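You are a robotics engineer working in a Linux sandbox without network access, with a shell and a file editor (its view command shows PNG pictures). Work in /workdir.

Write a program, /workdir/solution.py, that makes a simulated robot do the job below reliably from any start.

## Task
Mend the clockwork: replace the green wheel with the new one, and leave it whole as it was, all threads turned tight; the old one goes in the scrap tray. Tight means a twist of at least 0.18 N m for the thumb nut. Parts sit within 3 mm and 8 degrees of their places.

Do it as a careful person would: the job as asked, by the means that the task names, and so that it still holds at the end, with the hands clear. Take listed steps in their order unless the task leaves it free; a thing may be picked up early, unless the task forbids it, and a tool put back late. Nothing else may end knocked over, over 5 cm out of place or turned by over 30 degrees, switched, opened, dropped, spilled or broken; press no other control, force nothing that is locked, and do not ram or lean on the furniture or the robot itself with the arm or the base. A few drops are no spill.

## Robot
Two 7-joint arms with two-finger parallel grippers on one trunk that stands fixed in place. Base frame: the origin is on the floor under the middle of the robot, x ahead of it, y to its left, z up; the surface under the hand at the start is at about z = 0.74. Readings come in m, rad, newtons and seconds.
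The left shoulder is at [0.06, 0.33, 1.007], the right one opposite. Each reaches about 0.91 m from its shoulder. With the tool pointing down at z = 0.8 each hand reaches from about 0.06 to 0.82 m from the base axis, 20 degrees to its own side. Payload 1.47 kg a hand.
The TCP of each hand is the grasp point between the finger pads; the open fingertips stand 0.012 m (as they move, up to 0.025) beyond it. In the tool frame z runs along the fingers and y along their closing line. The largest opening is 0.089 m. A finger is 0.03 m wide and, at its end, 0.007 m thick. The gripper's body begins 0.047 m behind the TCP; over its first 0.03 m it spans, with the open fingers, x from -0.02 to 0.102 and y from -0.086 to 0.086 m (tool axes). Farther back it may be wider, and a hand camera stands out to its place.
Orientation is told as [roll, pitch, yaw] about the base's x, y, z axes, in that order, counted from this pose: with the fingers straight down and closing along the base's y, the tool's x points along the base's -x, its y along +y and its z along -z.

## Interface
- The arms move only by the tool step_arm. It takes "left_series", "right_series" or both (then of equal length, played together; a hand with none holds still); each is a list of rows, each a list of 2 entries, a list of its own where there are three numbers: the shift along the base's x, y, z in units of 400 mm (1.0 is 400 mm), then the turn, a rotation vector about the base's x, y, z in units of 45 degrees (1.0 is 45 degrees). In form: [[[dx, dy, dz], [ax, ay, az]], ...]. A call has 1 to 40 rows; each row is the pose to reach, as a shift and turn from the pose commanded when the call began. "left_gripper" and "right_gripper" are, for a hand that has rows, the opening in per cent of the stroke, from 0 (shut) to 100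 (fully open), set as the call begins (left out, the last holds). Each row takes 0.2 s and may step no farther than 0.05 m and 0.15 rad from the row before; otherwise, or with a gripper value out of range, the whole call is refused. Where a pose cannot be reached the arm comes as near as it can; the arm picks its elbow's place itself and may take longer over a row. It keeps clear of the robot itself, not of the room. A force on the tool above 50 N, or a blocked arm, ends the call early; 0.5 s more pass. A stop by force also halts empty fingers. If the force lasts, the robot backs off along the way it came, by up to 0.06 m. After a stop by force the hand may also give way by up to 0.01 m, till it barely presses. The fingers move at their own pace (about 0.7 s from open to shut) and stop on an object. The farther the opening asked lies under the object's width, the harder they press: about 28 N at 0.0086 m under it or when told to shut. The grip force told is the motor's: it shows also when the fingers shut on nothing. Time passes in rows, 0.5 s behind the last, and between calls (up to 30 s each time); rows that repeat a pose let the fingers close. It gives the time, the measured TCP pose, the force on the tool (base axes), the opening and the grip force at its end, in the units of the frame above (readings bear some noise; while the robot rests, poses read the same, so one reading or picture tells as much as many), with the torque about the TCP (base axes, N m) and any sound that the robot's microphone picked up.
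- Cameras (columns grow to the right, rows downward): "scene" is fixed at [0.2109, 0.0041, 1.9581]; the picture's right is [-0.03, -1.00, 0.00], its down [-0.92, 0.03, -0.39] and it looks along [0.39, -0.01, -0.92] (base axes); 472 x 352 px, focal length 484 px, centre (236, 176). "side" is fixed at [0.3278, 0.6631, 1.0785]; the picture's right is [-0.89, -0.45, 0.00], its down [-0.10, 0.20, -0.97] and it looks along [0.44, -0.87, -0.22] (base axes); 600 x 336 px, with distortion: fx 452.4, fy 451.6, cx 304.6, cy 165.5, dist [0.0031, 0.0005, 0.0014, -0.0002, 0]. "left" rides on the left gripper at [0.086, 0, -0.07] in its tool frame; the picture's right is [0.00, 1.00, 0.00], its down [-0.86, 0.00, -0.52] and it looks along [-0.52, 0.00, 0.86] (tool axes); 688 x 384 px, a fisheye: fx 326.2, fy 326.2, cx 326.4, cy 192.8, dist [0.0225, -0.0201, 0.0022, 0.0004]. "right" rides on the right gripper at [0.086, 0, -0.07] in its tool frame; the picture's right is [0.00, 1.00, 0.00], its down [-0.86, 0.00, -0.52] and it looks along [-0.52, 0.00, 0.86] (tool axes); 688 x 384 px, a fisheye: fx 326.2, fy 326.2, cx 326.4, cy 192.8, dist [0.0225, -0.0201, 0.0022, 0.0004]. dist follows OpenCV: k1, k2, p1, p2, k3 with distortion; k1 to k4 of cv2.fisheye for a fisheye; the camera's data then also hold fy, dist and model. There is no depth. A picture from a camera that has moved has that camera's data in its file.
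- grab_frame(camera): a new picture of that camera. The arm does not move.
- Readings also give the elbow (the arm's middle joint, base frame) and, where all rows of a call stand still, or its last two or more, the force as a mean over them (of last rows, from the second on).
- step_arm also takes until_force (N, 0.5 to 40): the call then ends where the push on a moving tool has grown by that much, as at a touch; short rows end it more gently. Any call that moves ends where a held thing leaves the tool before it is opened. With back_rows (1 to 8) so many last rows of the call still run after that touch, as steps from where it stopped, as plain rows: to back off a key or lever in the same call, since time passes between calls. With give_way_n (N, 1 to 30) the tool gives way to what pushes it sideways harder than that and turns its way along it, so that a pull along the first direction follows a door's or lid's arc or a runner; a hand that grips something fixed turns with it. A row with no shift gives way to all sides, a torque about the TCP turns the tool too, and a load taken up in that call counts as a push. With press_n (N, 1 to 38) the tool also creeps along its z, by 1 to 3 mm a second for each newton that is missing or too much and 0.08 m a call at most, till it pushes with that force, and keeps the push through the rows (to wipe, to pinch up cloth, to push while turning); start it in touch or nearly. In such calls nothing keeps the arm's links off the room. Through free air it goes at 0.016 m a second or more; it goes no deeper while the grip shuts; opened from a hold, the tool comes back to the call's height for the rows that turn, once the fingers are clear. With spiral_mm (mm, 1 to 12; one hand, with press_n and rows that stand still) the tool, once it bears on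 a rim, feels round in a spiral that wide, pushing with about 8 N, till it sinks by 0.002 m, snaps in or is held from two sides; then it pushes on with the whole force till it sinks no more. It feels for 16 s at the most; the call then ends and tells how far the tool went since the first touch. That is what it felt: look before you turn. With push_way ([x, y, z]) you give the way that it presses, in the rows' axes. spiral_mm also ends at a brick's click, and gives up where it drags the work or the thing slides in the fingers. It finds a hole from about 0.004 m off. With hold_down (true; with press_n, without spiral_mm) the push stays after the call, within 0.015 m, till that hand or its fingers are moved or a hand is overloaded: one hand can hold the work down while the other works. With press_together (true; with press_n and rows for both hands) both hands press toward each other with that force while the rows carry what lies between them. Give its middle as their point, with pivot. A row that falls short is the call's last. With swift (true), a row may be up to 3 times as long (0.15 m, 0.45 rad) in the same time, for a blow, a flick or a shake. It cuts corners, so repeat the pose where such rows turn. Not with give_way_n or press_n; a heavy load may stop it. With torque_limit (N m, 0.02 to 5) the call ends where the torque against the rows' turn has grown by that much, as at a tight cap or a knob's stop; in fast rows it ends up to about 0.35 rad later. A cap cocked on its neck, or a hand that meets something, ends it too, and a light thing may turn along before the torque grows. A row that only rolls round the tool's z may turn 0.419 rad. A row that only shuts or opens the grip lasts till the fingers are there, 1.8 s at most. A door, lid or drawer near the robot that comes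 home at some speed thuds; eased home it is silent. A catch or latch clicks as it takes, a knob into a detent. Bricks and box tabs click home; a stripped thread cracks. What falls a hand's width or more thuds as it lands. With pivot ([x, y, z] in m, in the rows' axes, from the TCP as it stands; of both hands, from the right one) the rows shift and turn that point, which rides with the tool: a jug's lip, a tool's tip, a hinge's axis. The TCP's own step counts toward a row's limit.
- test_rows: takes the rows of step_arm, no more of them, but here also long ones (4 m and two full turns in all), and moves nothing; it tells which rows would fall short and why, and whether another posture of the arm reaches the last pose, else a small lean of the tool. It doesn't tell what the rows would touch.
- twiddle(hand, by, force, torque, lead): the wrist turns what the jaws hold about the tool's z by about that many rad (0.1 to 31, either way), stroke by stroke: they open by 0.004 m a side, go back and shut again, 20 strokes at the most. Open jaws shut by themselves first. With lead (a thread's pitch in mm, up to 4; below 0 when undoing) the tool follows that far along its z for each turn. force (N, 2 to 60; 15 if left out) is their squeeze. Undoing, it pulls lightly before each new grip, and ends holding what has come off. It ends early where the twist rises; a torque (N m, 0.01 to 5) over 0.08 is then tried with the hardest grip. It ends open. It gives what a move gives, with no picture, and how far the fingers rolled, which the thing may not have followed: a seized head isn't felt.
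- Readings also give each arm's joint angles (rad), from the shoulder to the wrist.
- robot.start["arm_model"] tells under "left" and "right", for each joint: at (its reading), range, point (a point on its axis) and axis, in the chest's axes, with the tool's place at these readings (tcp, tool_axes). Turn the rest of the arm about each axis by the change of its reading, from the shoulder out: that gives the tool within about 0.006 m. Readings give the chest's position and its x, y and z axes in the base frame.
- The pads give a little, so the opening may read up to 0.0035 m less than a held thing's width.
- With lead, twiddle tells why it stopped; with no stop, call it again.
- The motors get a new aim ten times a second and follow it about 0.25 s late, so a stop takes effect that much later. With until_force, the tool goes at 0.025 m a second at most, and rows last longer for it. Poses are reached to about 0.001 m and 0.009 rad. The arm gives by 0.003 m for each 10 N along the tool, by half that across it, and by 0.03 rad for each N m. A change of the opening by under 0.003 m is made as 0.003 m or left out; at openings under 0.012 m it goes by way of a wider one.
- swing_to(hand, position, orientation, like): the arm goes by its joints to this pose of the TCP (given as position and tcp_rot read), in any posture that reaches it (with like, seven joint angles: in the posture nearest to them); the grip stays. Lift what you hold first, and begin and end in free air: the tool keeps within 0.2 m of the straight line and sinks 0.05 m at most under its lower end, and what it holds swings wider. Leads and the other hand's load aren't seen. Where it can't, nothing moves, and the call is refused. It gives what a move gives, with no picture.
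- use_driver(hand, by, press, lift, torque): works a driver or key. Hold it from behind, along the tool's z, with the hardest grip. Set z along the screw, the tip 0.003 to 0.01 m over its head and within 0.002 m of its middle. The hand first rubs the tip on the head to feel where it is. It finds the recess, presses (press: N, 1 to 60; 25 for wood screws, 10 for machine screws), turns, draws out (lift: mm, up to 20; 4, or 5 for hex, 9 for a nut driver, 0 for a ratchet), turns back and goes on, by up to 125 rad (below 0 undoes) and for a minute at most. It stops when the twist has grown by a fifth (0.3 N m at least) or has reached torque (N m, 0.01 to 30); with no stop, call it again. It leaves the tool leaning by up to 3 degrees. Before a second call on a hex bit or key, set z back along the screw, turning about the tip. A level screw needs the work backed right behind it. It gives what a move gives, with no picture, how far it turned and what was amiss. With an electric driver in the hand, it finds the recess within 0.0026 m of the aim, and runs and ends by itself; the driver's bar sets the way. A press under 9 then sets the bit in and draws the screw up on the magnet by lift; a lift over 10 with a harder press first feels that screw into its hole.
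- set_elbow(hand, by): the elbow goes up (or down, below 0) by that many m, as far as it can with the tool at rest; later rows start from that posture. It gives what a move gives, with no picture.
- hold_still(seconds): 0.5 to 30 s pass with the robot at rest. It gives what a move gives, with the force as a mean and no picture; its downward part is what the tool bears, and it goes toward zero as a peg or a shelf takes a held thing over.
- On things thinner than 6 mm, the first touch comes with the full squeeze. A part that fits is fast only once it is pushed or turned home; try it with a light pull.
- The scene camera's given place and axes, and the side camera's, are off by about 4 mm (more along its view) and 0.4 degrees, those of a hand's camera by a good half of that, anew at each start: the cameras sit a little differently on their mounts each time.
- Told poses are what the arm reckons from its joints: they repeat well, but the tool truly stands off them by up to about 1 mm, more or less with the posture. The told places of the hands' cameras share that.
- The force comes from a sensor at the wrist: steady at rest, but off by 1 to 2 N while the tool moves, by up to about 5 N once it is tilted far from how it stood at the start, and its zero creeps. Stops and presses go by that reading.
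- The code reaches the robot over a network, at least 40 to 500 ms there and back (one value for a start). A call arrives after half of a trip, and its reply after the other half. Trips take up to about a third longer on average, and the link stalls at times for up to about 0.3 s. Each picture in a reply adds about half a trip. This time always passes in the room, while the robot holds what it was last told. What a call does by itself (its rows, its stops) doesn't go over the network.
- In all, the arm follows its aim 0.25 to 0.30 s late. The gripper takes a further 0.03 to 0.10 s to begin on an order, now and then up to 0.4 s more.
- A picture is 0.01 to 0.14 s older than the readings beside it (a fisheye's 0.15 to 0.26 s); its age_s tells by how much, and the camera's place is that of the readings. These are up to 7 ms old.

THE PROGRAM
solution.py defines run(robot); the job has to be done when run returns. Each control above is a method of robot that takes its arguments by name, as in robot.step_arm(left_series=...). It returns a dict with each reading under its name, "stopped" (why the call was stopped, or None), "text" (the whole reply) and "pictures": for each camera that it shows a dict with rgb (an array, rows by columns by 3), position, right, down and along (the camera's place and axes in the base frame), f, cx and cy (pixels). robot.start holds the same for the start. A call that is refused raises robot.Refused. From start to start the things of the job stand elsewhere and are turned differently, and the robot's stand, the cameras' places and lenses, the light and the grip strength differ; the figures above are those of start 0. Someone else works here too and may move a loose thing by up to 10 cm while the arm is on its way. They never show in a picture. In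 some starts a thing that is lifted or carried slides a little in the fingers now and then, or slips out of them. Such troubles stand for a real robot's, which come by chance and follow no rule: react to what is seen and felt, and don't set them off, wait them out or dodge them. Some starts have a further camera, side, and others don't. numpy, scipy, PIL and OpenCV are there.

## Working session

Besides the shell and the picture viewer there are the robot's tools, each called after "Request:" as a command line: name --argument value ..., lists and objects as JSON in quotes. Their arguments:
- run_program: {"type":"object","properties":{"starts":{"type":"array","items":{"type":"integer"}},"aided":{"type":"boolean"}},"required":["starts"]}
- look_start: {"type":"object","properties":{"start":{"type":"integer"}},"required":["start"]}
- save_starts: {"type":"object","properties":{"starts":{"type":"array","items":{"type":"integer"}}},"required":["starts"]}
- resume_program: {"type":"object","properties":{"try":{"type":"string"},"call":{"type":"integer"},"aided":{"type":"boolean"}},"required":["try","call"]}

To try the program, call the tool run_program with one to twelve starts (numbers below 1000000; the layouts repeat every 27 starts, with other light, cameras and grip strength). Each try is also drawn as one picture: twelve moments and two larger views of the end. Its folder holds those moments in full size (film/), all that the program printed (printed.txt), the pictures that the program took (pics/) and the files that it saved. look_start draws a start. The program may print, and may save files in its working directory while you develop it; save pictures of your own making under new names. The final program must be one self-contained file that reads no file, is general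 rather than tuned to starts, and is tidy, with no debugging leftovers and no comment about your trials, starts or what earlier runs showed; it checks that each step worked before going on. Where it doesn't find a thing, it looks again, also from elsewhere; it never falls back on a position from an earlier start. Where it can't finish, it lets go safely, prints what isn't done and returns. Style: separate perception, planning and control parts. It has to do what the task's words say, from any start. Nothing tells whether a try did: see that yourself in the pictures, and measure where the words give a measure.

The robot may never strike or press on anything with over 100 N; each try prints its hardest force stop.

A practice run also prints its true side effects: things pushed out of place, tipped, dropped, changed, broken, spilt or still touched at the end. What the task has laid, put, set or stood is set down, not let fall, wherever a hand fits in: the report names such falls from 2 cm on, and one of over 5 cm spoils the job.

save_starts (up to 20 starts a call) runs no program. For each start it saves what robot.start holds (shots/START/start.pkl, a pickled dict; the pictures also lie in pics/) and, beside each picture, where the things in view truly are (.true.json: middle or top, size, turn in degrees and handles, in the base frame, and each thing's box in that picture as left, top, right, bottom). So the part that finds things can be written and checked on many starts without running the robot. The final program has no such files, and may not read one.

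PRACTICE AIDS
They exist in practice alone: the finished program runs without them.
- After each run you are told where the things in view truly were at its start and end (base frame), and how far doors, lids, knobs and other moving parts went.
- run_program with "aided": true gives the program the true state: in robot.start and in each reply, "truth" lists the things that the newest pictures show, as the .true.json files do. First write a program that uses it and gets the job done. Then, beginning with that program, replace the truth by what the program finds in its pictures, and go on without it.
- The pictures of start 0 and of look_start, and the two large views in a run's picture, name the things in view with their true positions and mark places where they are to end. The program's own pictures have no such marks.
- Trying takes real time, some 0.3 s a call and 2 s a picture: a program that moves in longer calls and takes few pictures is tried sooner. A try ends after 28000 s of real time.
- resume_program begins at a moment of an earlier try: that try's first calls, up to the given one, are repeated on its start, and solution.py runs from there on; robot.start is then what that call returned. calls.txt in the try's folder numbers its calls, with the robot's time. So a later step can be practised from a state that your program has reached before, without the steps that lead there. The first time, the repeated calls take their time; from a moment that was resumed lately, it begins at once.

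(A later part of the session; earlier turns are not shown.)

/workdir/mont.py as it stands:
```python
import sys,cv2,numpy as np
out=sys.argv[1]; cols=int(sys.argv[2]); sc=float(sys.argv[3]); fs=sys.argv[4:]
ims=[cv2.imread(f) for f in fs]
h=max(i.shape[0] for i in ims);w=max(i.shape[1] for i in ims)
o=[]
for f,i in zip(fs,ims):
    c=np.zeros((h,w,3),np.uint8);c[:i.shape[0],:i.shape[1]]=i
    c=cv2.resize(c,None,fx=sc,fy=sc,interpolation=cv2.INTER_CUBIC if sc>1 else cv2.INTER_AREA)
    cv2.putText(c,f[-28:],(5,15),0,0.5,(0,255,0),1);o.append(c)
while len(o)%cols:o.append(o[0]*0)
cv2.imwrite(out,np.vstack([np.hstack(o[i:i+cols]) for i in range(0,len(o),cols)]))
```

Request:
run_program --starts '[1,2,3,5,8,17]' --aided true

```text
start 1: the program ran to its end; ended at 64 s after 55 calls; force stops 0; side effects: none; picture: runs/009_start1/film.png
truly, at the start (base frame, m): spring barrel middle [0.655, 0.093, 0.786], turned -90.0 degrees; new wheel middle [0.668, 0.347, 0.76], turned -36.0 degrees; steel wheel middle [0.655, 0.021, 0.786], turned -90.0 degrees; clock bridge middle [0.655, 0.055, 0.817], turned -90.0 degrees; thumb nut middle [0.655, 0.136, 0.82], turned -90.0 degrees; thumb nut middle [0.655, -0.026, 0.82], turned -90.0 degrees; green wheel middle [0.655, 0.055, 0.786], turned -90.0 degrees; scrap tray inside top [0.71, -0.17, 0.744], turned -90.0 degrees; green plug middle [0.469, 0.517, 0.747], turned 180.0 degrees; yellow plug middle [0.519, 0.472, 0.747], turned 180.0 degrees; scrap tray middle [0.71, -0.17, 0.751], turned -90.0 degrees; blue plug middle [0.574, 0.467, 0.747], turned 180.0 degrees; red plug middle [0.624, 0.527, 0.747], turned 180.0 degrees; clock frame middle [0.685, 0.055, 0.782], turned -90.0 degrees
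truly, at the end (base frame, m): spring barrel middle [0.655, 0.093, 0.786], turned -90.0 degrees; new wheel middle [0.668, 0.347, 0.76], turned -36.0 degrees; steel wheel middle [0.655, 0.021, 0.786], turned -90.0 degrees; clock bridge middle [0.655, 0.055, 0.817], turned -90.0 degrees; thumb nut middle [0.655, 0.136, 0.82], turned -90.0 degrees; thumb nut middle [0.655, -0.026, 0.82], turned -90.0 degrees; green wheel middle [0.655, 0.055, 0.786], turned -90.0 degrees; scrap tray inside top [0.71, -0.17, 0.744], turned -90.0 degrees; clock frame middle [0.685, 0.055, 0.782], turned -90.0 degrees; scrap tray middle [0.71, -0.17, 0.751], turned -90.0 degrees; green plug middle [0.469, 0.517, 0.747], turned 180.0 degrees; wheel stand middle [0.67, 0.265, 0.756], turned -90.0 degrees; yellow plug middle [0.519, 0.472, 0.747], turned 180.0 degrees; clock leaflet middle [0.972, 0.101, 0.873], turned -92.0 degrees; blue plug middle [0.574, 0.467, 0.747], turned 180.0 degrees; red plug middle [0.624, 0.527, 0.747], turned 180.0 degrees
C [0.655 0.055 0.786]
 l t 8.0 p [0.5625, 0.1249, 0.9583] rot [0.0, 0.0, 0.286] F [0.3, -0.2, -0.9] M [0.01, 0.04, 0.0] op 0.0888 gf 0.0 j7 3.06 {}
 l t 9.1 p [0.5625, 0.1257, 0.9581] rot [-0.002, 0.002, 0.288] F [0.2, -0.2, 0.0] M [0.03, 0.03, 0.0] op 0.0888 gf 0.2 j7 3.058 {}
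 l t 10.1 p [0.5625, 0.1257, 0.958] rot [-0.002, 0.002, 0.288] F [-0.1, 0.2, -0.3] M [-0.02, -0.02, 0.0] op 0.0888 gf 0.0 j7 3.058 {}
 l t 11.3 p [0.5625, 0.1257, 0.958] rot [-0.002, 0.002, 0.288] F [-0.1, 0.0, 0.1] M [0.0, -0.02, 0.01] op 0.0888 gf 0.0 j7 3.058 {}
ERR  -0.1  -1.4  -0.9 |   0.2  -0.1  -0.1 |   0.2  -0.6  -0.3 |   0.2   0.2  -0.1 |   0.4   0.1  -0.1 |   0.3   0.1   0.0 |   0.3  -0.5  -0.3
ERR   0.7   0.1  -0.3 |   0.5  -0.2  -0.6 |   0.3  -0.4  -0.1 |   0.4  -0.4  -0.8 |   0.5  -0.4  -0.6 |   0.6  -0.3  -0.4 |   0.6   0.1  -0.8
ERR   0.3   0.1  -0.4 |   0.5   0.3  -0.9 |   0.4   0.3  -0.3 |   0.7   0.3  -0.9 |   0.2  -0.3  -0.4 |   0.5   0.1  -0.8 |   0.4  -0.4  -0.2
 r t 55.0 p [0.6435, 0.0184, 0.8951] rot [0.002, 0.0, -0.297] F [-0.2, -0.3, 0.2] M [0.06, -0.01, 0.0] op 0.0888 gf 0.0 j7 -2.548 {}
 r t 56.9 p [0.6444, 0.0184, 0.8952] rot [0.0, -0.002, -1.803] F [-0.4, -0.1, -0.2] M [0.0, -0.05, 0.0] op 0.0888 gf 0.0 j7 -1.103 {}
 r t 58.8 p [0.6441, 0.0185, 0.8954] rot [0.0, 0.0, 2.983] F [0.2, -0.4, -0.2] M [0.05, 0.03, 0.0] op 0.0888 gf 0.2 j7 0.353 {}
 r t 60.6 p [0.6443, 0.0186, 0.8949] rot [0.0, 0.004, 1.485] F [0.1, -0.3, -0.1] M [0.05, 0.02, 0.01] op 0.0888 gf 0.0 j7 1.827 {}

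start 2: the program ran to its end; ended at 63 s after 55 calls; force stops 0; side effects: none; picture: runs/009_start2/film.png
truly, at the start (base frame, m): spring barrel middle [0.605, 0.043, 0.786], turned -90.0 degrees; new wheel middle [0.604, 0.189, 0.772], turned -71.0 degrees; steel wheel middle [0.605, -0.029, 0.786], turned -90.0 degrees; clock bridge middle [0.605, 0.005, 0.817], turned -90.0 degrees; thumb nut middle [0.605, 0.086, 0.82], turned -90.0 degrees; thumb nut middle [0.605, -0.076, 0.82], turned -90.0 degrees; green wheel middle [0.605, 0.005, 0.786], turned -90.0 degrees; scrap tray inside top [0.66, -0.22, 0.744], turned -90.0 degrees; wheel stand middle [0.608, 0.188, 0.756], turned -105.0 degrees; yellow plug middle [0.469, 0.422, 0.747], turned 180.0 degrees; blue plug middle [0.524, 0.417, 0.747], turned 180.0 degrees; green plug middle [0.419, 0.467, 0.747], turned 180.0 degrees; clock frame middle [0.635, 0.005, 0.782], turned -90.0 degrees; red plug middle [0.574, 0.477, 0.747], turned 180.0 degrees; scrap tray middle [0.66, -0.22, 0.751], turned -90.0 degrees
truly, at the end (base frame, m): spring barrel middle [0.605, 0.043, 0.786], turned -90.0 degrees; new wheel middle [0.604, 0.189, 0.772], turned -71.0 degrees; steel wheel middle [0.605, -0.029, 0.786], turned -90.0 degrees; clock bridge middle [0.605, 0.005, 0.817], turned -90.0 degrees; thumb nut middle [0.605, 0.086, 0.82], turned -90.0 degrees; thumb nut middle [0.605, -0.076, 0.82], turned -90.0 degrees; green wheel middle [0.605, 0.005, 0.786], turned -90.0 degrees; scrap tray inside top [0.66, -0.22, 0.744], turned -90.0 degrees; clock frame middle [0.635, 0.005, 0.782], turned -90.0 degrees; yellow plug middle [0.469, 0.422, 0.747], turned 180.0 degrees; scrap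 tray middle [0.66, -0.22, 0.751], turned -90.0 degrees; wheel stand middle [0.608, 0.188, 0.756], turned -105.0 degrees; blue plug middle [0.524, 0.417, 0.747], turned 180.0 degrees; clock leaflet middle [0.918, 0.063, 0.873], turned -92.0 degrees
C [0.605 0.005 0.786]
 l t 7.5 p [0.6056, 0.0354, 0.8943] rot [0.001, -0.002, 0.302] F [0.1, 0.0, 0.1] M [-0.01, 0.01, -0.01] op 0.089 gf 0.0 j7 -2.407 {}
 l t 9.3 p [0.6046, 0.0349, 0.8955] rot [0.0, 0.0, 1.805] F [-0.3, 0.1, 0.0] M [-0.01, -0.04, 0.0] op 0.089 gf 0.0 j7 -0.997 {}
 l t 11.2 p [0.6051, 0.0356, 0.895] rot [0.002, -0.002, -2.985] F [-0.1, -0.2, 0.0] M [0.02, -0.02, 0.0] op 0.089 gf 0.1 j7 0.394 {}
 l t 13.1 p [0.6051, 0.0351, 0.8952] rot [-0.004, 0.0, -1.48] F [-0.1, 0.1, -0.2] M [-0.01, -0.01, 0.0] op 0.089 gf 0.0 j7 1.791 {}
ERR  -0.4   0.0  -0.1 |   0.0   0.0  -0.3 |   0.2   0.1  -0.4 |   0.3   0.3  -0.5 |   0.4   0.2  -0.3 |   0.5   0.1   0.0 |   0.4   0.2  -0.3
ERR   0.0   0.7   0.0 |   0.2  -0.1  -0.6 |   0.4   0.4  -0.6 |   0.6   0.6  -0.4 |   0.5  -0.4  -0.3 |   0.4  -0.4  -0.2 |   0.0  -0.2   0.2
ERR   0.7   0.4  -0.1 |  -0.3   0.0  -0.6 |  -0.2   0.2  -0.4 |   0.4  -0.1  -0.3 |   0.2  -0.2  -0.5 |   0.3  -0.2  -0.2 |   0.2   0.0  -0.2
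 r t 53.8 p [0.6048, -0.0251, 0.8944] rot [-0.002, 0.0, -0.298] F [0.1, 1.0, -0.5] M [-0.14, 0.01, 0.01] op 0.089 gf 0.1 j7 -2.663 {}
 r t 55.7 p [0.6049, -0.0248, 0.895] rot [0.003, -0.002, -1.798] F [0.0, 0.4, -0.5] M [-0.06, -0.03, 0.01] op 0.089 gf 0.1 j7 -1.255 {}
 r t 57.6 p [0.6046, -0.0252, 0.895] rot [0.002, 0.002, 2.983] F [0.2, 0.2, -0.2] M [-0.02, 0.02, 0.0] op 0.089 gf 0.0 j7 0.178 {}
 r t 59.5 p [0.6043, -0.0254, 0.8951] rot [0.0, 0.002, 1.483] F [0.1, 0.2, -0.4] M [-0.02, 0.0, 0.01] op 0.089 gf 0.0 j7 1.634 {}

start 3: the program ran to its end; ended at 69 s after 55 calls; force stops 0; side effects: none; picture: runs/009_start3/film.png
truly, at the start (base frame, m): spring barrel middle [0.555, -0.007, 0.786], turned -90.0 degrees; new wheel middle [0.433, 0.088, 0.76], turned -150.0 degrees; steel wheel middle [0.555, -0.079, 0.786], turned -90.0 degrees; clock bridge middle [0.555, -0.045, 0.817], turned -90.0 degrees; thumb nut middle [0.555, 0.036, 0.82], turned -90.0 degrees; thumb nut middle [0.555, -0.126, 0.82], turned -90.0 degrees; green wheel middle [0.555, -0.045, 0.786], turned -90.0 degrees; scrap tray inside top [0.61, -0.27, 0.744], turned -90.0 degrees; wheel stand middle [0.548, 0.128, 0.756], turned -96.0 degrees; clock frame middle [0.585, -0.045, 0.782], turned -90.0 degrees; scrap tray middle [0.61, -0.27, 0.751], turned -90.0 degrees; blue plug middle [0.474, 0.367, 0.747], turned 180.0 degrees; yellow plug middle [0.419, 0.372, 0.747], turned 180.0 degrees; clock leaflet middle [0.797, 0.065, 0.873], turned -93.0 degrees; green plug middle [0.369, 0.417, 0.747], turned 180.0 degrees; red plug middle [0.524, 0.427, 0.747], turned 180.0 degrees
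truly, at the end (base frame, m): spring barrel middle [0.555, -0.007, 0.786], turned -90.0 degrees; new wheel middle [0.433, 0.088, 0.76], turned -150.0 degrees; steel wheel middle [0.555, -0.079, 0.786], turned -90.0 degrees; clock bridge middle [0.555, -0.045, 0.817], turned -90.0 degrees; thumb nut middle [0.555, 0.036, 0.82], turned -90.0 degrees; thumb nut middle [0.555, -0.126, 0.82], turned -90.0 degrees; green wheel middle [0.555, -0.045, 0.786], turned -90.0 degrees; scrap tray inside top [0.61, -0.27, 0.744], turned -90.0 degrees; clock frame middle [0.585, -0.045, 0.782], turned -90.0 degrees; green plug middle [0.369, 0.417, 0.747], turned 180.0 degrees; yellow plug middle [0.419, 0.372, 0.747], turned 180.0 degrees; blue plug middle [0.474, 0.367, 0.747], turned 180.0 degrees; scrap tray middle [0.61, -0.27, 0.751], turned -90.0 degrees; wheel stand middle [0.548, 0.128, 0.756], turned -96.0 degrees; clock leaflet middle [0.797, 0.065, 0.873], turned -93.0 degrees; red plug middle [0.524, 0.427, 0.747], turned 180.0 degrees
C [ 0.555 -0.045  0.786]
 l t 7.4 p [0.5549, -0.0149, 0.8944] rot [0.002, 0.002, 0.298] F [0.0, -0.3, -0.2] M [0.04, 0.0, 0.01] op 0.0888 gf 0.1 j7 -2.19 {}
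 l t 9.5 p [0.5546, -0.0147, 0.8949] rot [0.004, 0.002, 1.799] F [0.0, -0.2, 0.0] M [0.02, 0.0, 0.0] op 0.0888 gf 0.1 j7 -0.785 {}
 l t 11.6 p [0.5544, -0.0152, 0.8949] rot [0.003, 0.0, -2.983] F [0.0, -0.4, 0.0] M [0.04, -0.01, 0.0] op 0.0888 gf 0.0 j7 0.627 {}
 l t 13.7 p [0.5545, -0.0148, 0.8949] rot [0.001, -0.002, -1.482] F [-0.2, 0.0, 0.1] M [0.0, -0.02, 0.01] op 0.0888 gf 0.0 j7 2.026 {}
ERR   0.6  -0.2  -0.1 |   0.4   0.1  -0.3 |   0.9  -0.6  -0.1 |   0.4  -0.4   0.5 |  -0.1  -0.2  -0.2 |  -0.0  -0.3   0.1 |   0.4  -0.3   0.1
ERR   0.2  -0.4  -0.1 |   0.3  -0.2  -0.2 |   0.6  -0.5  -0.4 |  -0.3  -0.6  -0.1 |   0.1  -0.5   0.0 |   0.2  -0.5   0.2 |   0.2  -0.7  -0.3
ERR   1.1  -0.5   0.6 |   0.4  -0.3  -0.2 |   0.5  -0.6   0.0 |  -0.1  -0.8   0.3 |   0.2  -0.9  -0.1 |   0.3  -0.9   0.1 |   0.3  -0.9   0.1
 r t 58.0 p [0.5551, -0.0756, 0.895] rot [0.0, 0.0, -0.298] F [-0.2, 0.5, 0.1] M [-0.08, -0.04, -0.01] op 0.0888 gf 0.1 j7 -2.667 {}
 r t 60.1 p [0.5554, -0.0754, 0.8948] rot [0.002, 0.002, -1.801] F [0.1, 0.1, -0.4] M [-0.02, 0.0, 0.0] op 0.0888 gf 0.1 j7 -1.309 {}
 r t 62.2 p [0.5544, -0.0748, 0.8952] rot [0.0, 0.006, 2.983] F [0.0, 0.2, -0.2] M [-0.02, 0.0, 0.0] op 0.0888 gf 0.0 j7 0.073 {}
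 r t 64.3 p [0.5549, -0.0745, 0.8949] rot [-0.001, 0.003, 1.485] F [-0.2, 0.1, -0.1] M [0.0, -0.03, 0.0] op 0.0888 gf 0.0 j7 1.496 {}

start 5: the program ran to its end; ended at 82 s after 55 calls; force stops 0; side effects: none; picture: runs/009_start5/film.png
truly, at the start (base frame, m): spring barrel middle [0.655, 0.093, 0.786], turned -90.0 degrees; new wheel middle [0.609, 0.212, 0.772], turned 90.0 degrees; steel wheel middle [0.655, 0.021, 0.786], turned -90.0 degrees; clock bridge middle [0.655, 0.055, 0.817], turned -90.0 degrees; thumb nut middle [0.655, 0.136, 0.82], turned -90.0 degrees; thumb nut middle [0.655, -0.026, 0.82], turned -90.0 degrees; green wheel middle [0.655, 0.055, 0.786], turned -90.0 degrees; scrap tray inside top [0.71, -0.17, 0.744], turned -90.0 degrees; wheel stand middle [0.638, 0.252, 0.756], turned -69.0 degrees; blue plug middle [0.574, 0.467, 0.747], turned 180.0 degrees; yellow plug middle [0.519, 0.472, 0.747], turned 180.0 degrees; red plug middle [0.624, 0.527, 0.747], turned 180.0 degrees; green plug middle [0.469, 0.517, 0.747], turned 180.0 degrees; clock frame middle [0.685, 0.055, 0.782], turned -90.0 degrees; scrap tray middle [0.71, -0.17, 0.751], turned -90.0 degrees
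truly, at the end (base frame, m): spring barrel middle [0.655, 0.093, 0.786], turned -90.0 degrees; new wheel middle [0.609, 0.212, 0.772], turned 90.0 degrees; steel wheel middle [0.655, 0.021, 0.786], turned -90.0 degrees; clock bridge middle [0.655, 0.055, 0.817], turned -90.0 degrees; thumb nut middle [0.655, 0.136, 0.82], turned -90.0 degrees; thumb nut middle [0.655, -0.026, 0.82], turned -90.0 degrees; green wheel middle [0.655, 0.055, 0.786], turned -90.0 degrees; scrap tray inside top [0.71, -0.17, 0.744], turned -90.0 degrees; clock frame middle [0.685, 0.055, 0.782], turned -90.0 degrees; scrap tray middle [0.71, -0.17, 0.751], turned -90.0 degrees; wheel stand middle [0.638, 0.252, 0.756], turned -69.0 degrees; green plug middle [0.469, 0.517, 0.747], turned 180.0 degrees; yellow plug middle [0.519, 0.472, 0.747], turned 180.0 degrees; clock leaflet middle [0.933, 0.132, 0.873], turned -82.0 degrees; blue plug middle [0.574, 0.467, 0.747], turned 180.0 degrees; red plug middle [0.624, 0.527, 0.747], turned 180.0 degrees
C [0.655 0.055 0.786]
 l t 10.0 p [0.6555, 0.0845, 0.8961] rot [0.0, 0.003, 0.3] F [-0.4, -0.3, -0.2] M [0.05, -0.06, -0.01] op 0.0888 gf 0.0 j7 -2.025 {}
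 l t 13.4 p [0.6551, 0.0847, 0.8945] rot [0.0, 0.004, 1.796] F [0.2, 0.1, -0.1] M [-0.01, 0.02, 0.0] op 0.0888 gf 0.1 j7 -0.6 {}
 l t 16.1 p [0.6551, 0.0846, 0.8945] rot [0.0, 0.001, -2.983] F [-0.1, -0.1, -0.1] M [0.02, -0.01, 0.0] op 0.0888 gf 0.1 j7 0.894 {}
 l t 18.7 p [0.6553, 0.0847, 0.8952] rot [0.0, -0.002, -1.484] F [0.0, 0.0, -0.2] M [0.0, 0.0, 0.0] op 0.0888 gf 0.1 j7 2.375 {}
ERR  -0.1   0.7   0.1 |  -0.5   0.2   0.1 |  -0.4   0.2  -0.2 |  -0.7   0.3  -0.2 |  -0.3   0.4   0.2 |  -0.4   0.3   0.3 |  -0.1   0.7   0.2
ERR  -0.5   0.1  -0.5 |   0.1   0.3  -0.1 |   0.0  -0.1   0.3 |  -0.1  -0.4  -0.1 |   0.1  -0.2  -0.1 |   0.0  -0.3   0.1 |  -0.2  -0.1   0.0
ERR  -0.1  -0.2   0.3 |  -0.2  -0.6   0.4 |   0.6   0.3   0.0 |  -0.4   0.3   0.0 |  -0.2   0.5  -0.2 |  -0.4   0.4  -0.1 |  -0.2   0.6  -0.2
 r t 68.3 p [0.6444, 0.018, 0.895] rot [-0.002, 0.002, -0.298] F [-0.1, -0.5, -0.1] M [0.07, -0.03, 0.0] op 0.0888 gf 0.0 j7 -2.574 {}
 r t 70.9 p [0.6442, 0.0182, 0.8954] rot [0.0, 0.0, -1.8] F [0.0, -0.2, 0.3] M [0.02, 0.0, 0.0] op 0.0888 gf 0.0 j7 -1.122 {}
 r t 73.5 p [0.644, 0.0183, 0.8951] rot [-0.002, 0.0, 2.985] F [-0.2, -0.1, 0.1] M [0.01, -0.02, -0.01] op 0.0888 gf 0.1 j7 0.337 {}
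 r t 76.1 p [0.644, 0.0185, 0.8951] rot [-0.005, 0.0, 1.482] F [-0.3, 0.0, 0.1] M [0.0, -0.04, 0.0] op 0.0888 gf 0.0 j7 1.819 {}

start 8: the program ran to its end; ended at 68 s after 55 calls; force stops 0; side effects: none; picture: runs/009_start8/film.png
truly, at the start (base frame, m): spring barrel middle [0.705, 0.193, 0.786], turned -90.0 degrees; new wheel middle [0.605, 0.073, 0.76], turned -14.0 degrees; steel wheel middle [0.705, 0.121, 0.786], turned -90.0 degrees; clock bridge middle [0.705, 0.155, 0.817], turned -90.0 degrees; thumb nut middle [0.705, 0.236, 0.82], turned -90.0 degrees; thumb nut middle [0.705, 0.074, 0.82], turned -90.0 degrees; green wheel middle [0.705, 0.155, 0.786], turned -90.0 degrees; scrap tray inside top [0.76, -0.07, 0.744], turned -90.0 degrees; clock frame middle [0.735, 0.155, 0.782], turned -90.0 degrees; wheel stand middle [0.72, 0.365, 0.756], turned -90.0 degrees; scrap tray middle [0.76, -0.07, 0.751], turned -90.0 degrees
truly, at the end (base frame, m): spring barrel middle [0.705, 0.193, 0.786], turned -90.0 degrees; new wheel middle [0.605, 0.073, 0.76], turned -14.0 degrees; steel wheel middle [0.705, 0.121, 0.786], turned -90.0 degrees; clock bridge middle [0.705, 0.155, 0.817], turned -90.0 degrees; thumb nut middle [0.705, 0.236, 0.82], turned -90.0 degrees; thumb nut middle [0.705, 0.074, 0.82], turned -90.0 degrees; green wheel middle [0.705, 0.155, 0.786], turned -90.0 degrees; scrap tray inside top [0.76, -0.07, 0.744], turned -90.0 degrees; clock frame middle [0.735, 0.155, 0.782], turned -90.0 degrees; scrap tray middle [0.76, -0.07, 0.751], turned -90.0 degrees; wheel stand middle [0.72, 0.365, 0.756], turned -90.0 degrees; clock leaflet middle [1.028, 0.142, 0.873], turned -89.0 degrees
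C [0.705 0.155 0.786]
 l t 8.5 p [0.7052, 0.185, 0.8951] rot [0.0, 0.0, 0.302] F [-0.3, -0.1, 0.1] M [0.01, -0.05, -0.01] op 0.0888 gf 0.0 j7 -2.737 {}
 l t 10.3 p [0.7052, 0.185, 0.8952] rot [0.0, 0.003, 1.803] F [-0.3, 0.0, -0.1] M [-0.01, -0.05, 0.0] op 0.0888 gf 0.0 j7 -1.34 {}
 l t 12.2 p [0.705, 0.1854, 0.8951] rot [0.003, 0.001, -2.981] F [-0.4, 0.1, 0.0] M [-0.01, -0.07, 0.0] op 0.0888 gf 0.1 j7 0.082 {}
 l t 14.0 p [0.705, 0.185, 0.8951] rot [0.002, 0.0, -1.482] F [-0.4, 0.0, -0.2] M [0.0, -0.07, 0.0] op 0.0888 gf 0.1 j7 1.522 {}
ERR  -0.6  -0.5  -0.4 |  -0.5  -0.5  -0.6 |  -0.5  -0.6  -0.8 |  -0.6  -0.2  -0.6 |  -1.0  -0.3  -1.0 |  -0.9  -0.4  -0.6 |  -0.8  -0.4  -0.5
ERR  -0.3  -0.7   0.2 |  -0.5  -1.0   0.0 |  -0.6  -0.8  -0.4 |  -0.1  -0.9   0.1 |  -0.2  -0.7  -0.3 |  -0.2  -0.7   0.1 |  -0.4  -0.8  -0.3
ERR  -0.7  -0.7  -1.1 |  -0.9  -0.2  -0.7 |  -0.6  -0.2   0.0 |  -0.2  -0.8  -0.4 |  -0.1  -0.7  -0.5 |   0.0  -0.6  -0.1 |  -1.0  -0.3  -0.3
 r t 58.3 p [0.6205, 0.0263, 0.9051] rot [0.0, -0.004, -0.3] F [0.2, -0.4, 0.2] M [0.06, 0.02, 0.01] op 0.0888 gf 0.2 j7 -2.356 {}
 r t 60.1 p [0.6202, 0.0263, 0.9039] rot [0.0, -0.003, -1.801] F [0.0, -0.4, 0.0] M [0.06, -0.01, 0.01] op 0.0888 gf 0.3 j7 -0.941 {}
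 r t 62.0 p [0.62, 0.0258, 0.9052] rot [0.0, 0.0, 2.985] F [-0.1, -0.2, 0.0] M [0.03, -0.02, 0.01] op 0.0888 gf 0.1 j7 0.475 {}
 r t 63.8 p [0.6198, 0.0262, 0.9051] rot [0.0, 0.0, 1.484] F [-0.1, -0.1, -0.1] M [0.01, -0.01, 0.01] op 0.0888 gf 0.1 j7 1.895 {}

start 17: the program ran to its end; ended at 64 s after 55 calls; force stops 0; side effects: none; picture: runs/009_start17/film.png
truly, at the start (base frame, m): spring barrel middle [0.655, -0.007, 0.786], turned -90.0 degrees; new wheel middle [0.544, 0.017, 0.76], turned -134.0 degrees; steel wheel middle [0.655, -0.079, 0.786], turned -90.0 degrees; clock bridge middle [0.655, -0.045, 0.817], turned -90.0 degrees; thumb nut middle [0.655, 0.036, 0.82], turned -90.0 degrees; thumb nut middle [0.655, -0.126, 0.82], turned -90.0 degrees; green wheel middle [0.655, -0.045, 0.786], turned -90.0 degrees; scrap tray inside top [0.71, -0.27, 0.744], turned -90.0 degrees; wheel stand middle [0.67, 0.165, 0.756], turned -90.0 degrees; yellow plug middle [0.519, 0.372, 0.747], turned 180.0 degrees; blue plug middle [0.574, 0.367, 0.747], turned 180.0 degrees; green plug middle [0.469, 0.417, 0.747], turned 180.0 degrees; clock frame middle [0.685, -0.045, 0.782], turned -90.0 degrees; scrap tray middle [0.71, -0.27, 0.751], turned -90.0 degrees
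truly, at the end (base frame, m): spring barrel middle [0.655, -0.007, 0.786], turned -90.0 degrees; new wheel middle [0.544, 0.017, 0.76], turned -134.0 degrees; steel wheel middle [0.655, -0.079, 0.786], turned -90.0 degrees; clock bridge middle [0.655, -0.045, 0.817], turned -90.0 degrees; thumb nut middle [0.655, 0.036, 0.82], turned -90.0 degrees; thumb nut middle [0.655, -0.126, 0.82], turned -90.0 degrees; green wheel middle [0.655, -0.045, 0.786], turned -90.0 degrees; scrap tray inside top [0.71, -0.27, 0.744], turned -90.0 degrees; clock frame middle [0.685, -0.045, 0.782], turned -90.0 degrees; green plug middle [0.469, 0.417, 0.747], turned 180.0 degrees; scrap tray middle [0.71, -0.27, 0.751], turned -90.0 degrees; yellow plug middle [0.519, 0.372, 0.747], turned 180.0 degrees; clock leaflet middle [0.95, -0.022, 0.873], turned -79.0 degrees; wheel stand middle [0.67, 0.165, 0.756], turned -90.0 degrees; blue plug middle [0.574, 0.367, 0.747], turned 180.0 degrees; red plug middle [0.624, 0.427, 0.747], turned 180.0 degrees
C [ 0.655 -0.045  0.786]
 l t 7.7 p [0.648, -0.0102, 0.8939] rot [0.002, -0.002, 0.302] F [-0.1, 0.1, -0.3] M [-0.02, -0.02, 0.0] op 0.0889 gf 0.1 j7 -2.367 {}
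 l t 9.5 p [0.648, -0.0106, 0.8947] rot [0.005, -0.002, 1.803] F [0.2, 0.1, 0.2] M [-0.01, 0.02, 0.01] op 0.0889 gf 0.0 j7 -0.949 {}
 l t 11.4 p [0.6483, -0.0106, 0.8952] rot [0.003, -0.003, -2.983] F [0.1, 0.0, -0.1] M [0.0, 0.01, -0.01] op 0.0889 gf 0.1 j7 0.468 {}
 l t 13.2 p [0.6483, -0.0111, 0.8948] rot [-0.002, -0.002, -1.482] F [-0.1, 0.1, 0.0] M [0.0, -0.04, 0.0] op 0.0889 gf 0.2 j7 1.908 {}
ERR  -0.1  -0.3  -0.3 |  -0.1  -0.2   0.2 |  -0.1   0.2   0.1 |  -0.0  -0.1  -0.4 |   0.1  -0.1  -0.6 |   0.1  -0.1  -0.4 |  -0.0   0.2  -0.3
ERR   0.6   0.9  -0.4 |  -0.3   0.6  -0.4 |   0.1   0.6  -0.9 |   0.3  -0.0  -0.4 |   0.2   0.1   0.2 |   0.3   0.1   0.4 |   0.2   0.4  -0.5
ERR   0.2   0.4  -0.2 |   0.1   0.4  -0.5 |   0.2   0.5  -0.1 |   0.3  -0.3  -0.9 |   0.4  -0.2  -0.6 |   0.5  -0.1  -0.4 |   0.6   0.5  -0.5
 r t 54.8 p [0.6552, -0.075, 0.8952] rot [0.0, 0.0, -0.297] F [-0.3, -0.2, 0.0] M [0.02, -0.04, 0.0] op 0.0889 gf 0.2 j7 -2.101 {}
 r t 56.7 p [0.6554, -0.0748, 0.8947] rot [0.002, 0.002, -1.801] F [0.2, -0.2, 0.0] M [0.02, 0.03, 0.01] op 0.0889 gf 0.0 j7 -0.592 {}
 r t 58.5 p [0.6552, -0.0747, 0.8959] rot [-0.002, 0.002, 2.983] F [0.3, -0.4, 0.3] M [0.06, 0.04, 0.01] op 0.0889 gf 0.1 j7 0.897 {}
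 r t 60.4 p [0.6551, -0.0748, 0.8955] rot [-0.002, -0.003, 1.485] F [-0.1, -0.4, 0.1] M [0.06, 0.0, 0.0] op 0.0889 gf 0.0 j7 2.381 {}
```

```bash
cd /workdir; ls -d runs/*; grep -h ERR runs/*/printed.txt
```

```text
runs/003_start0
runs/004_start0
runs/005_start0
runs/006_start0
runs/007_start0
runs/008_start0
runs/009_start1
runs/009_start17
runs/009_start2
runs/009_start3
runs/009_start5
runs/009_start8
ERR  -0.1  -1.4  -0.9 |   0.2  -0.1  -0.1 |   0.2  -0.6  -0.3 |   0.2   0.2  -0.1 |   0.4   0.1  -0.1 |   0.3   0.1   0.0 |   0.3  -0.5  -0.3
ERR   0.7   0.1  -0.3 |   0.5  -0.2  -0.6 |   0.3  -0.4  -0.1 |   0.4  -0.4  -0.8 |   0.5  -0.4  -0.6 |   0.6  -0.3  -0.4 |   0.6   0.1  -0.8
ERR   0.3   0.1  -0.4 |   0.5   0.3  -0.9 |   0.4   0.3  -0.3 |   0.7   0.3  -0.9 |   0.2  -0.3  -0.4 |   0.5   0.1  -0.8 |   0.4  -0.4  -0.2
ERR  -0.1  -0.3  -0.3 |  -0.1  -0.2   0.2 |  -0.1   0.2   0.1 |  -0.0  -0.1  -0.4 |   0.1  -0.1  -0.6 |   0.1  -0.1  -0.4 |  -0.0   0.2  -0.3
ERR   0.6   0.9  -0.4 |  -0.3   0.6  -0.4 |   0.1   0.6  -0.9 |   0.3  -0.0  -0.4 |   0.2   0.1   0.2 |   0.3   0.1   0.4 |   0.2   0.4  -0.5
ERR   0.2   0.4  -0.2 |   0.1   0.4  -0.5 |   0.2   0.5  -0.1 |   0.3  -0.3  -0.9 |   0.4  -0.2  -0.6 |   0.5  -0.1  -0.4 |   0.6   0.5  -0.5
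ERR  -0.4   0.0  -0.1 |   0.0   0.0  -0.3 |   0.2   0.1  -0.4 |   0.3   0.3  -0.5 |   0.4   0.2  -0.3 |   0.5   0.1   0.0 |   0.4   0.2  -0.3
ERR   0.0   0.7   0.0 |   0.2  -0.1  -0.6 |   0.4   0.4  -0.6 |   0.6   0.6  -0.4 |   0.5  -0.4  -0.3 |   0.4  -0.4  -0.2 |   0.0  -0.2   0.2
ERR   0.7   0.4  -0.1 |  -0.3   0.0  -0.6 |  -0.2   0.2  -0.4 |   0.4  -0.1  -0.3 |   0.2  -0.2  -0.5 |   0.3  -0.2  -0.2 |   0.2   0.0  -0.2
ERR   0.6  -0.2  -0.1 |   0.4   0.1  -0.3 |   0.9  -0.6  -0.1 |   0.4  -0.4   0.5 |  -0.1  -0.2  -0.2 |  -0.0  -0.3   0.1 |   0.4  -0.3   0.1
ERR   0.2  -0.4  -0.1 |   0.3  -0.2  -0.2 |   0.6  -0.5  -0.4 |  -0.3  -0.6  -0.1 |   0.1  -0.5   0.0 |   0.2  -0.5   0.2 |   0.2  -0.7  -0.3
ERR   1.1  -0.5   0.6 |   0.4  -0.3  -0.2 |   0.5  -0.6   0.0 |  -0.1  -0.8   0.3 |   0.2  -0.9  -0.1 |   0.3  -0.9   0.1 |   0.3  -0.9   0.1
ERR  -0.1   0.7   0.1 |  -0.5   0.2   0.1 |  -0.4   0.2  -0.2 |  -0.7   0.3  -0.2 |  -0.3   0.4   0.2 |  -0.4   0.3   0.3 |  -0.1   0.7   0.2
ERR  -0.5   0.1  -0.5 |   0.1   0.3  -0.1 |   0.0  -0.1   0.3 |  -0.1  -0.4  -0.1 |   0.1  -0.2  -0.1 |   0.0  -0.3   0.1 |  -0.2  -0.1   0.0
ERR  -0.1  -0.2   0.3 |  -0.2  -0.6   0.4 |   0.6   0.3   0.0 |  -0.4   0.3   0.0 |  -0.2   0.5  -0.2 |  -0.4   0.4  -0.1 |  -0.2   0.6  -0.2
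ERR  -0.6  -0.5  -0.4 |  -0.5  -0.5  -0.6 |  -0.5  -0.6  -0.8 |  -0.6  -0.2  -0.6 |  -1.0  -0.3  -1.0 |  -0.9  -0.4  -0.6 |  -0.8  -0.4  -0.5
ERR  -0.3  -0.7   0.2 |  -0.5  -1.0   0.0 |  -0.6  -0.8  -0.4 |  -0.1  -0.9   0.1 |  -0.2  -0.7  -0.3 |  -0.2  -0.7   0.1 |  -0.4  -0.8  -0.3
ERR  -0.7  -0.7  -1.1 |  -0.9  -0.2  -0.7 |  -0.6  -0.2   0.0 |  -0.2  -0.8  -0.4 |  -0.1  -0.7  -0.5 |   0.0  -0.6  -0.1 |  -1.0  -0.3  -0.3
```

```bash
cd /workdir/runs; python3 ../mont.py ../m1.png 3 0.95 009_start{2,3,5}/left_k0.png 009_start{8,17}/left_k1.png 009_start1/right_k2.png 009_start{2,3,5}/left_o0.png 009_start{8,17}/left_o1.png 009_start1/right_o0.png; cat 009_start1/calls.txt | head -8; python3 -c "
import pickle
for s in range(27):
    st=pickle.load(open(f'../shots/{s}/start.pkl','rb')); print(s,st['left_joint angles'],st['right_joint angles'],st['left_tcp_rot'],st['right_tcp_rot'])
"
```

```text
1 2.1 s step_arm
2 5.5 s step_arm
3 5.7 s grab_frame
4 7.0 s step_arm
5 7.1 s grab_frame
6 8.0 s step_arm
7 8.2 s grab_frame
8 9.1 s step_arm
0 [0.677, -0.298, -0.262, 2.183, -0.08, 1.25, -2.69] [0.979, -0.19, -0.459, 1.957, -0.086, 1.356, -2.595] [0.0, 0.0, 0.0] [0.0, 0.0, 0.0]
1 [-0.737, -0.243, -0.056, 2.239, -0.014, 1.145, 2.358] [1.457, -0.309, -0.916, 2.164, -0.264, 1.183, -2.475] [0.0, 0.0, 0.0] [0.0, 0.0, 0.0]
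2 [0.663, -0.353, -0.278, 2.244, -0.101, 1.239, -2.709] [1.379, -0.583, -0.778, 2.063, -0.401, 1.522, -2.433] [0.002, 0.0, -0.002] [-0.002, -0.002, 0.0]
3 [0.496, -0.063, 0.042, 1.988, 0.002, 1.216, -2.604] [1.354, -0.632, -0.78, 2.14, -0.429, 1.489, -2.424] [0.0, 0.0, 0.0] [0.0, 0.0, 0.0]
4 [1.168, -0.684, -0.665, 2.19, -0.4, 1.527, -2.503] [0.504, -0.019, 0.07, 1.888, 0.002, 1.272, -2.567] [0.0, 0.002, -0.002] [0.0, 0.0, -0.002]
5 [1.941, -0.822, -1.433, 1.735, -0.813, 1.557, -2.557] [1.428, -0.504, -0.82, 2.026, -0.363, 1.482, -2.433] [0.0, -0.002, 0.002] [0.0, 0.0, -0.002]
6 [1.059, -0.361, -0.374, 2.039, -0.133, 1.442, -2.417] [1.642, -0.714, -0.962, 1.997, -0.569, 1.6, -2.344] [0.002, -0.002, 0.0] [-0.002, 0.0, 0.0]
7 [1.028, -0.656, -0.565, 2.14, -0.333, 1.576, -2.583] [0.785, -0.269, -0.124, 2.054, -0.033, 1.353, -2.468] [0.0, -0.002, -0.002] [0.0, 0.0, 0.0]
8 [0.656, -0.391, -0.29, 2.248, -0.113, 1.271, -2.721] [0.97, -0.185, -0.454, 1.983, -0.084, 1.328, -2.597] [-0.002, 0.0, -0.002] [-0.002, 0.002, 0.0]
9 [1.117, -0.492, -0.62, 2.094, -0.279, 1.464, -2.557] [1.452, -0.365, -0.897, 2.143, -0.298, 1.246, -2.457] [0.0, 0.0, 0.0] [0.0, 0.0, 0.0]
10 [0.682, -0.269, -0.253, 2.171, -0.073, 1.232, -2.679] [1.405, -0.536, -0.789, 2.0, -0.372, 1.539, -2.438] [0.002, -0.002, 0.0] [0.0, -0.002, 0.0]
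11 [0.679, -0.323, -0.267, 2.135, -0.087, 1.318, -2.693] [1.063, -0.403, -0.389, 2.082, -0.15, 1.436, -2.417] [0.0, 0.0, 0.002] [0.0, 0.0, 0.0]
12 [0.696, -0.222, -0.236, 2.094, -0.054, 1.264, -2.66] [1.335, -0.674, -0.792, 2.224, -0.468, 1.442, -2.41] [0.0, 0.0, 0.0] [-0.002, -0.003, -0.002]
13 [0.661, -0.372, -0.283, 2.225, -0.106, 1.276, -2.714] [1.389, -0.567, -0.792, 2.07, -0.394, 1.497, -2.429] [0.0, 0.0, 0.0] [0.0, -0.002, -0.002]
14 [0.649, -0.38, -0.264, 2.08, -0.098, 1.431, -2.723] [0.862, -0.293, -0.199, 1.997, -0.058, 1.433, -2.461] [0.0, 0.0, 0.0] [0.0, 0.0, 0.0]
15 [1.421, -0.857, -0.778, 2.183, -0.562, 1.634, -2.332] [0.813, -0.253, -0.141, 1.939, -0.037, 1.454, -2.461] [0.0, -0.002, 0.002] [0.0, -0.001, 0.0]
16 [0.927, -0.428, -0.476, 2.039, -0.192, 1.492, -2.637] [1.41, -0.55, -0.826, 2.108, -0.398, 1.436, -2.419] [0.002, 0.002, 0.0] [0.0, -0.001, -0.002]
17 [0.707, -0.195, -0.225, 2.007, -0.044, 1.323, -2.646] [1.426, -0.511, -0.826, 2.054, -0.374, 1.459, -2.428] [-0.002, 0.0, -0.002] [-0.002, -0.002, -0.002]
18 [0.641, -0.435, -0.286, 2.211, -0.122, 1.349, -2.735] [0.744, -0.136, -0.232, 2.002, -0.033, 1.272, -2.62] [0.0, -0.002, 0.0] [0.0, 0.0, 0.0]
19 [-1.772, -0.517, 1.473, 1.801, 0.52, 1.417, 2.74] [0.712, -0.22, -0.038, 1.939, -0.009, 1.422, -2.466] [0.0, 0.0, -0.001] [0.0, 0.0, 0.0]
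20 [1.187, -0.49, -0.654, 2.025, -0.291, 1.52, -2.532] [0.773, -0.145, -0.269, 2.047, -0.04, 1.236, -2.62] [-0.002, 0.0, 0.002] [0.001, 0.002, -0.002]
21 [0.766, -0.204, -0.281, 1.972, -0.058, 1.365, -2.639] [1.4, -0.541, -0.843, 2.169, -0.403, 1.368, -2.421] [0.0, 0.0, 0.0] [0.0, 0.0, 0.0]
22 [0.677, -0.297, -0.248, 2.019, -0.072, 1.408, -2.69] [1.438, -0.485, -0.827, 2.009, -0.351, 1.478, -2.435] [-0.002, 0.0, 0.0] [0.002, -0.002, -0.002]
23 [0.696, -0.239, -0.237, 2.005, -0.059, 1.372, -2.665] [1.63, -0.75, -0.998, 2.014, -0.611, 1.592, -2.372] [0.002, 0.0, 0.0] [-0.002, 0.002, 0.0]
24 [1.393, -0.494, -1.012, 2.208, -0.438, 1.244, -2.552] [1.454, -0.342, -0.902, 2.142, -0.283, 1.229, -2.463] [0.002, 0.0, 0.0] [0.0, 0.0, 0.0]
25 [0.702, -0.234, -0.239, 2.03, -0.058, 1.34, -2.662] [1.114, -0.524, -0.438, 2.112, -0.215, 1.513, -2.402] [0.002, 0.0, -0.002] [0.0, 0.0, 0.0]
26 [1.431, -0.737, -0.822, 2.18, -0.515, 1.518, -2.353] [0.485, -0.019, 0.091, 1.861, 0.002, 1.3, -2.566] [-0.002, -0.002, 0.002] [0.0, 0.0, 0.0]
```

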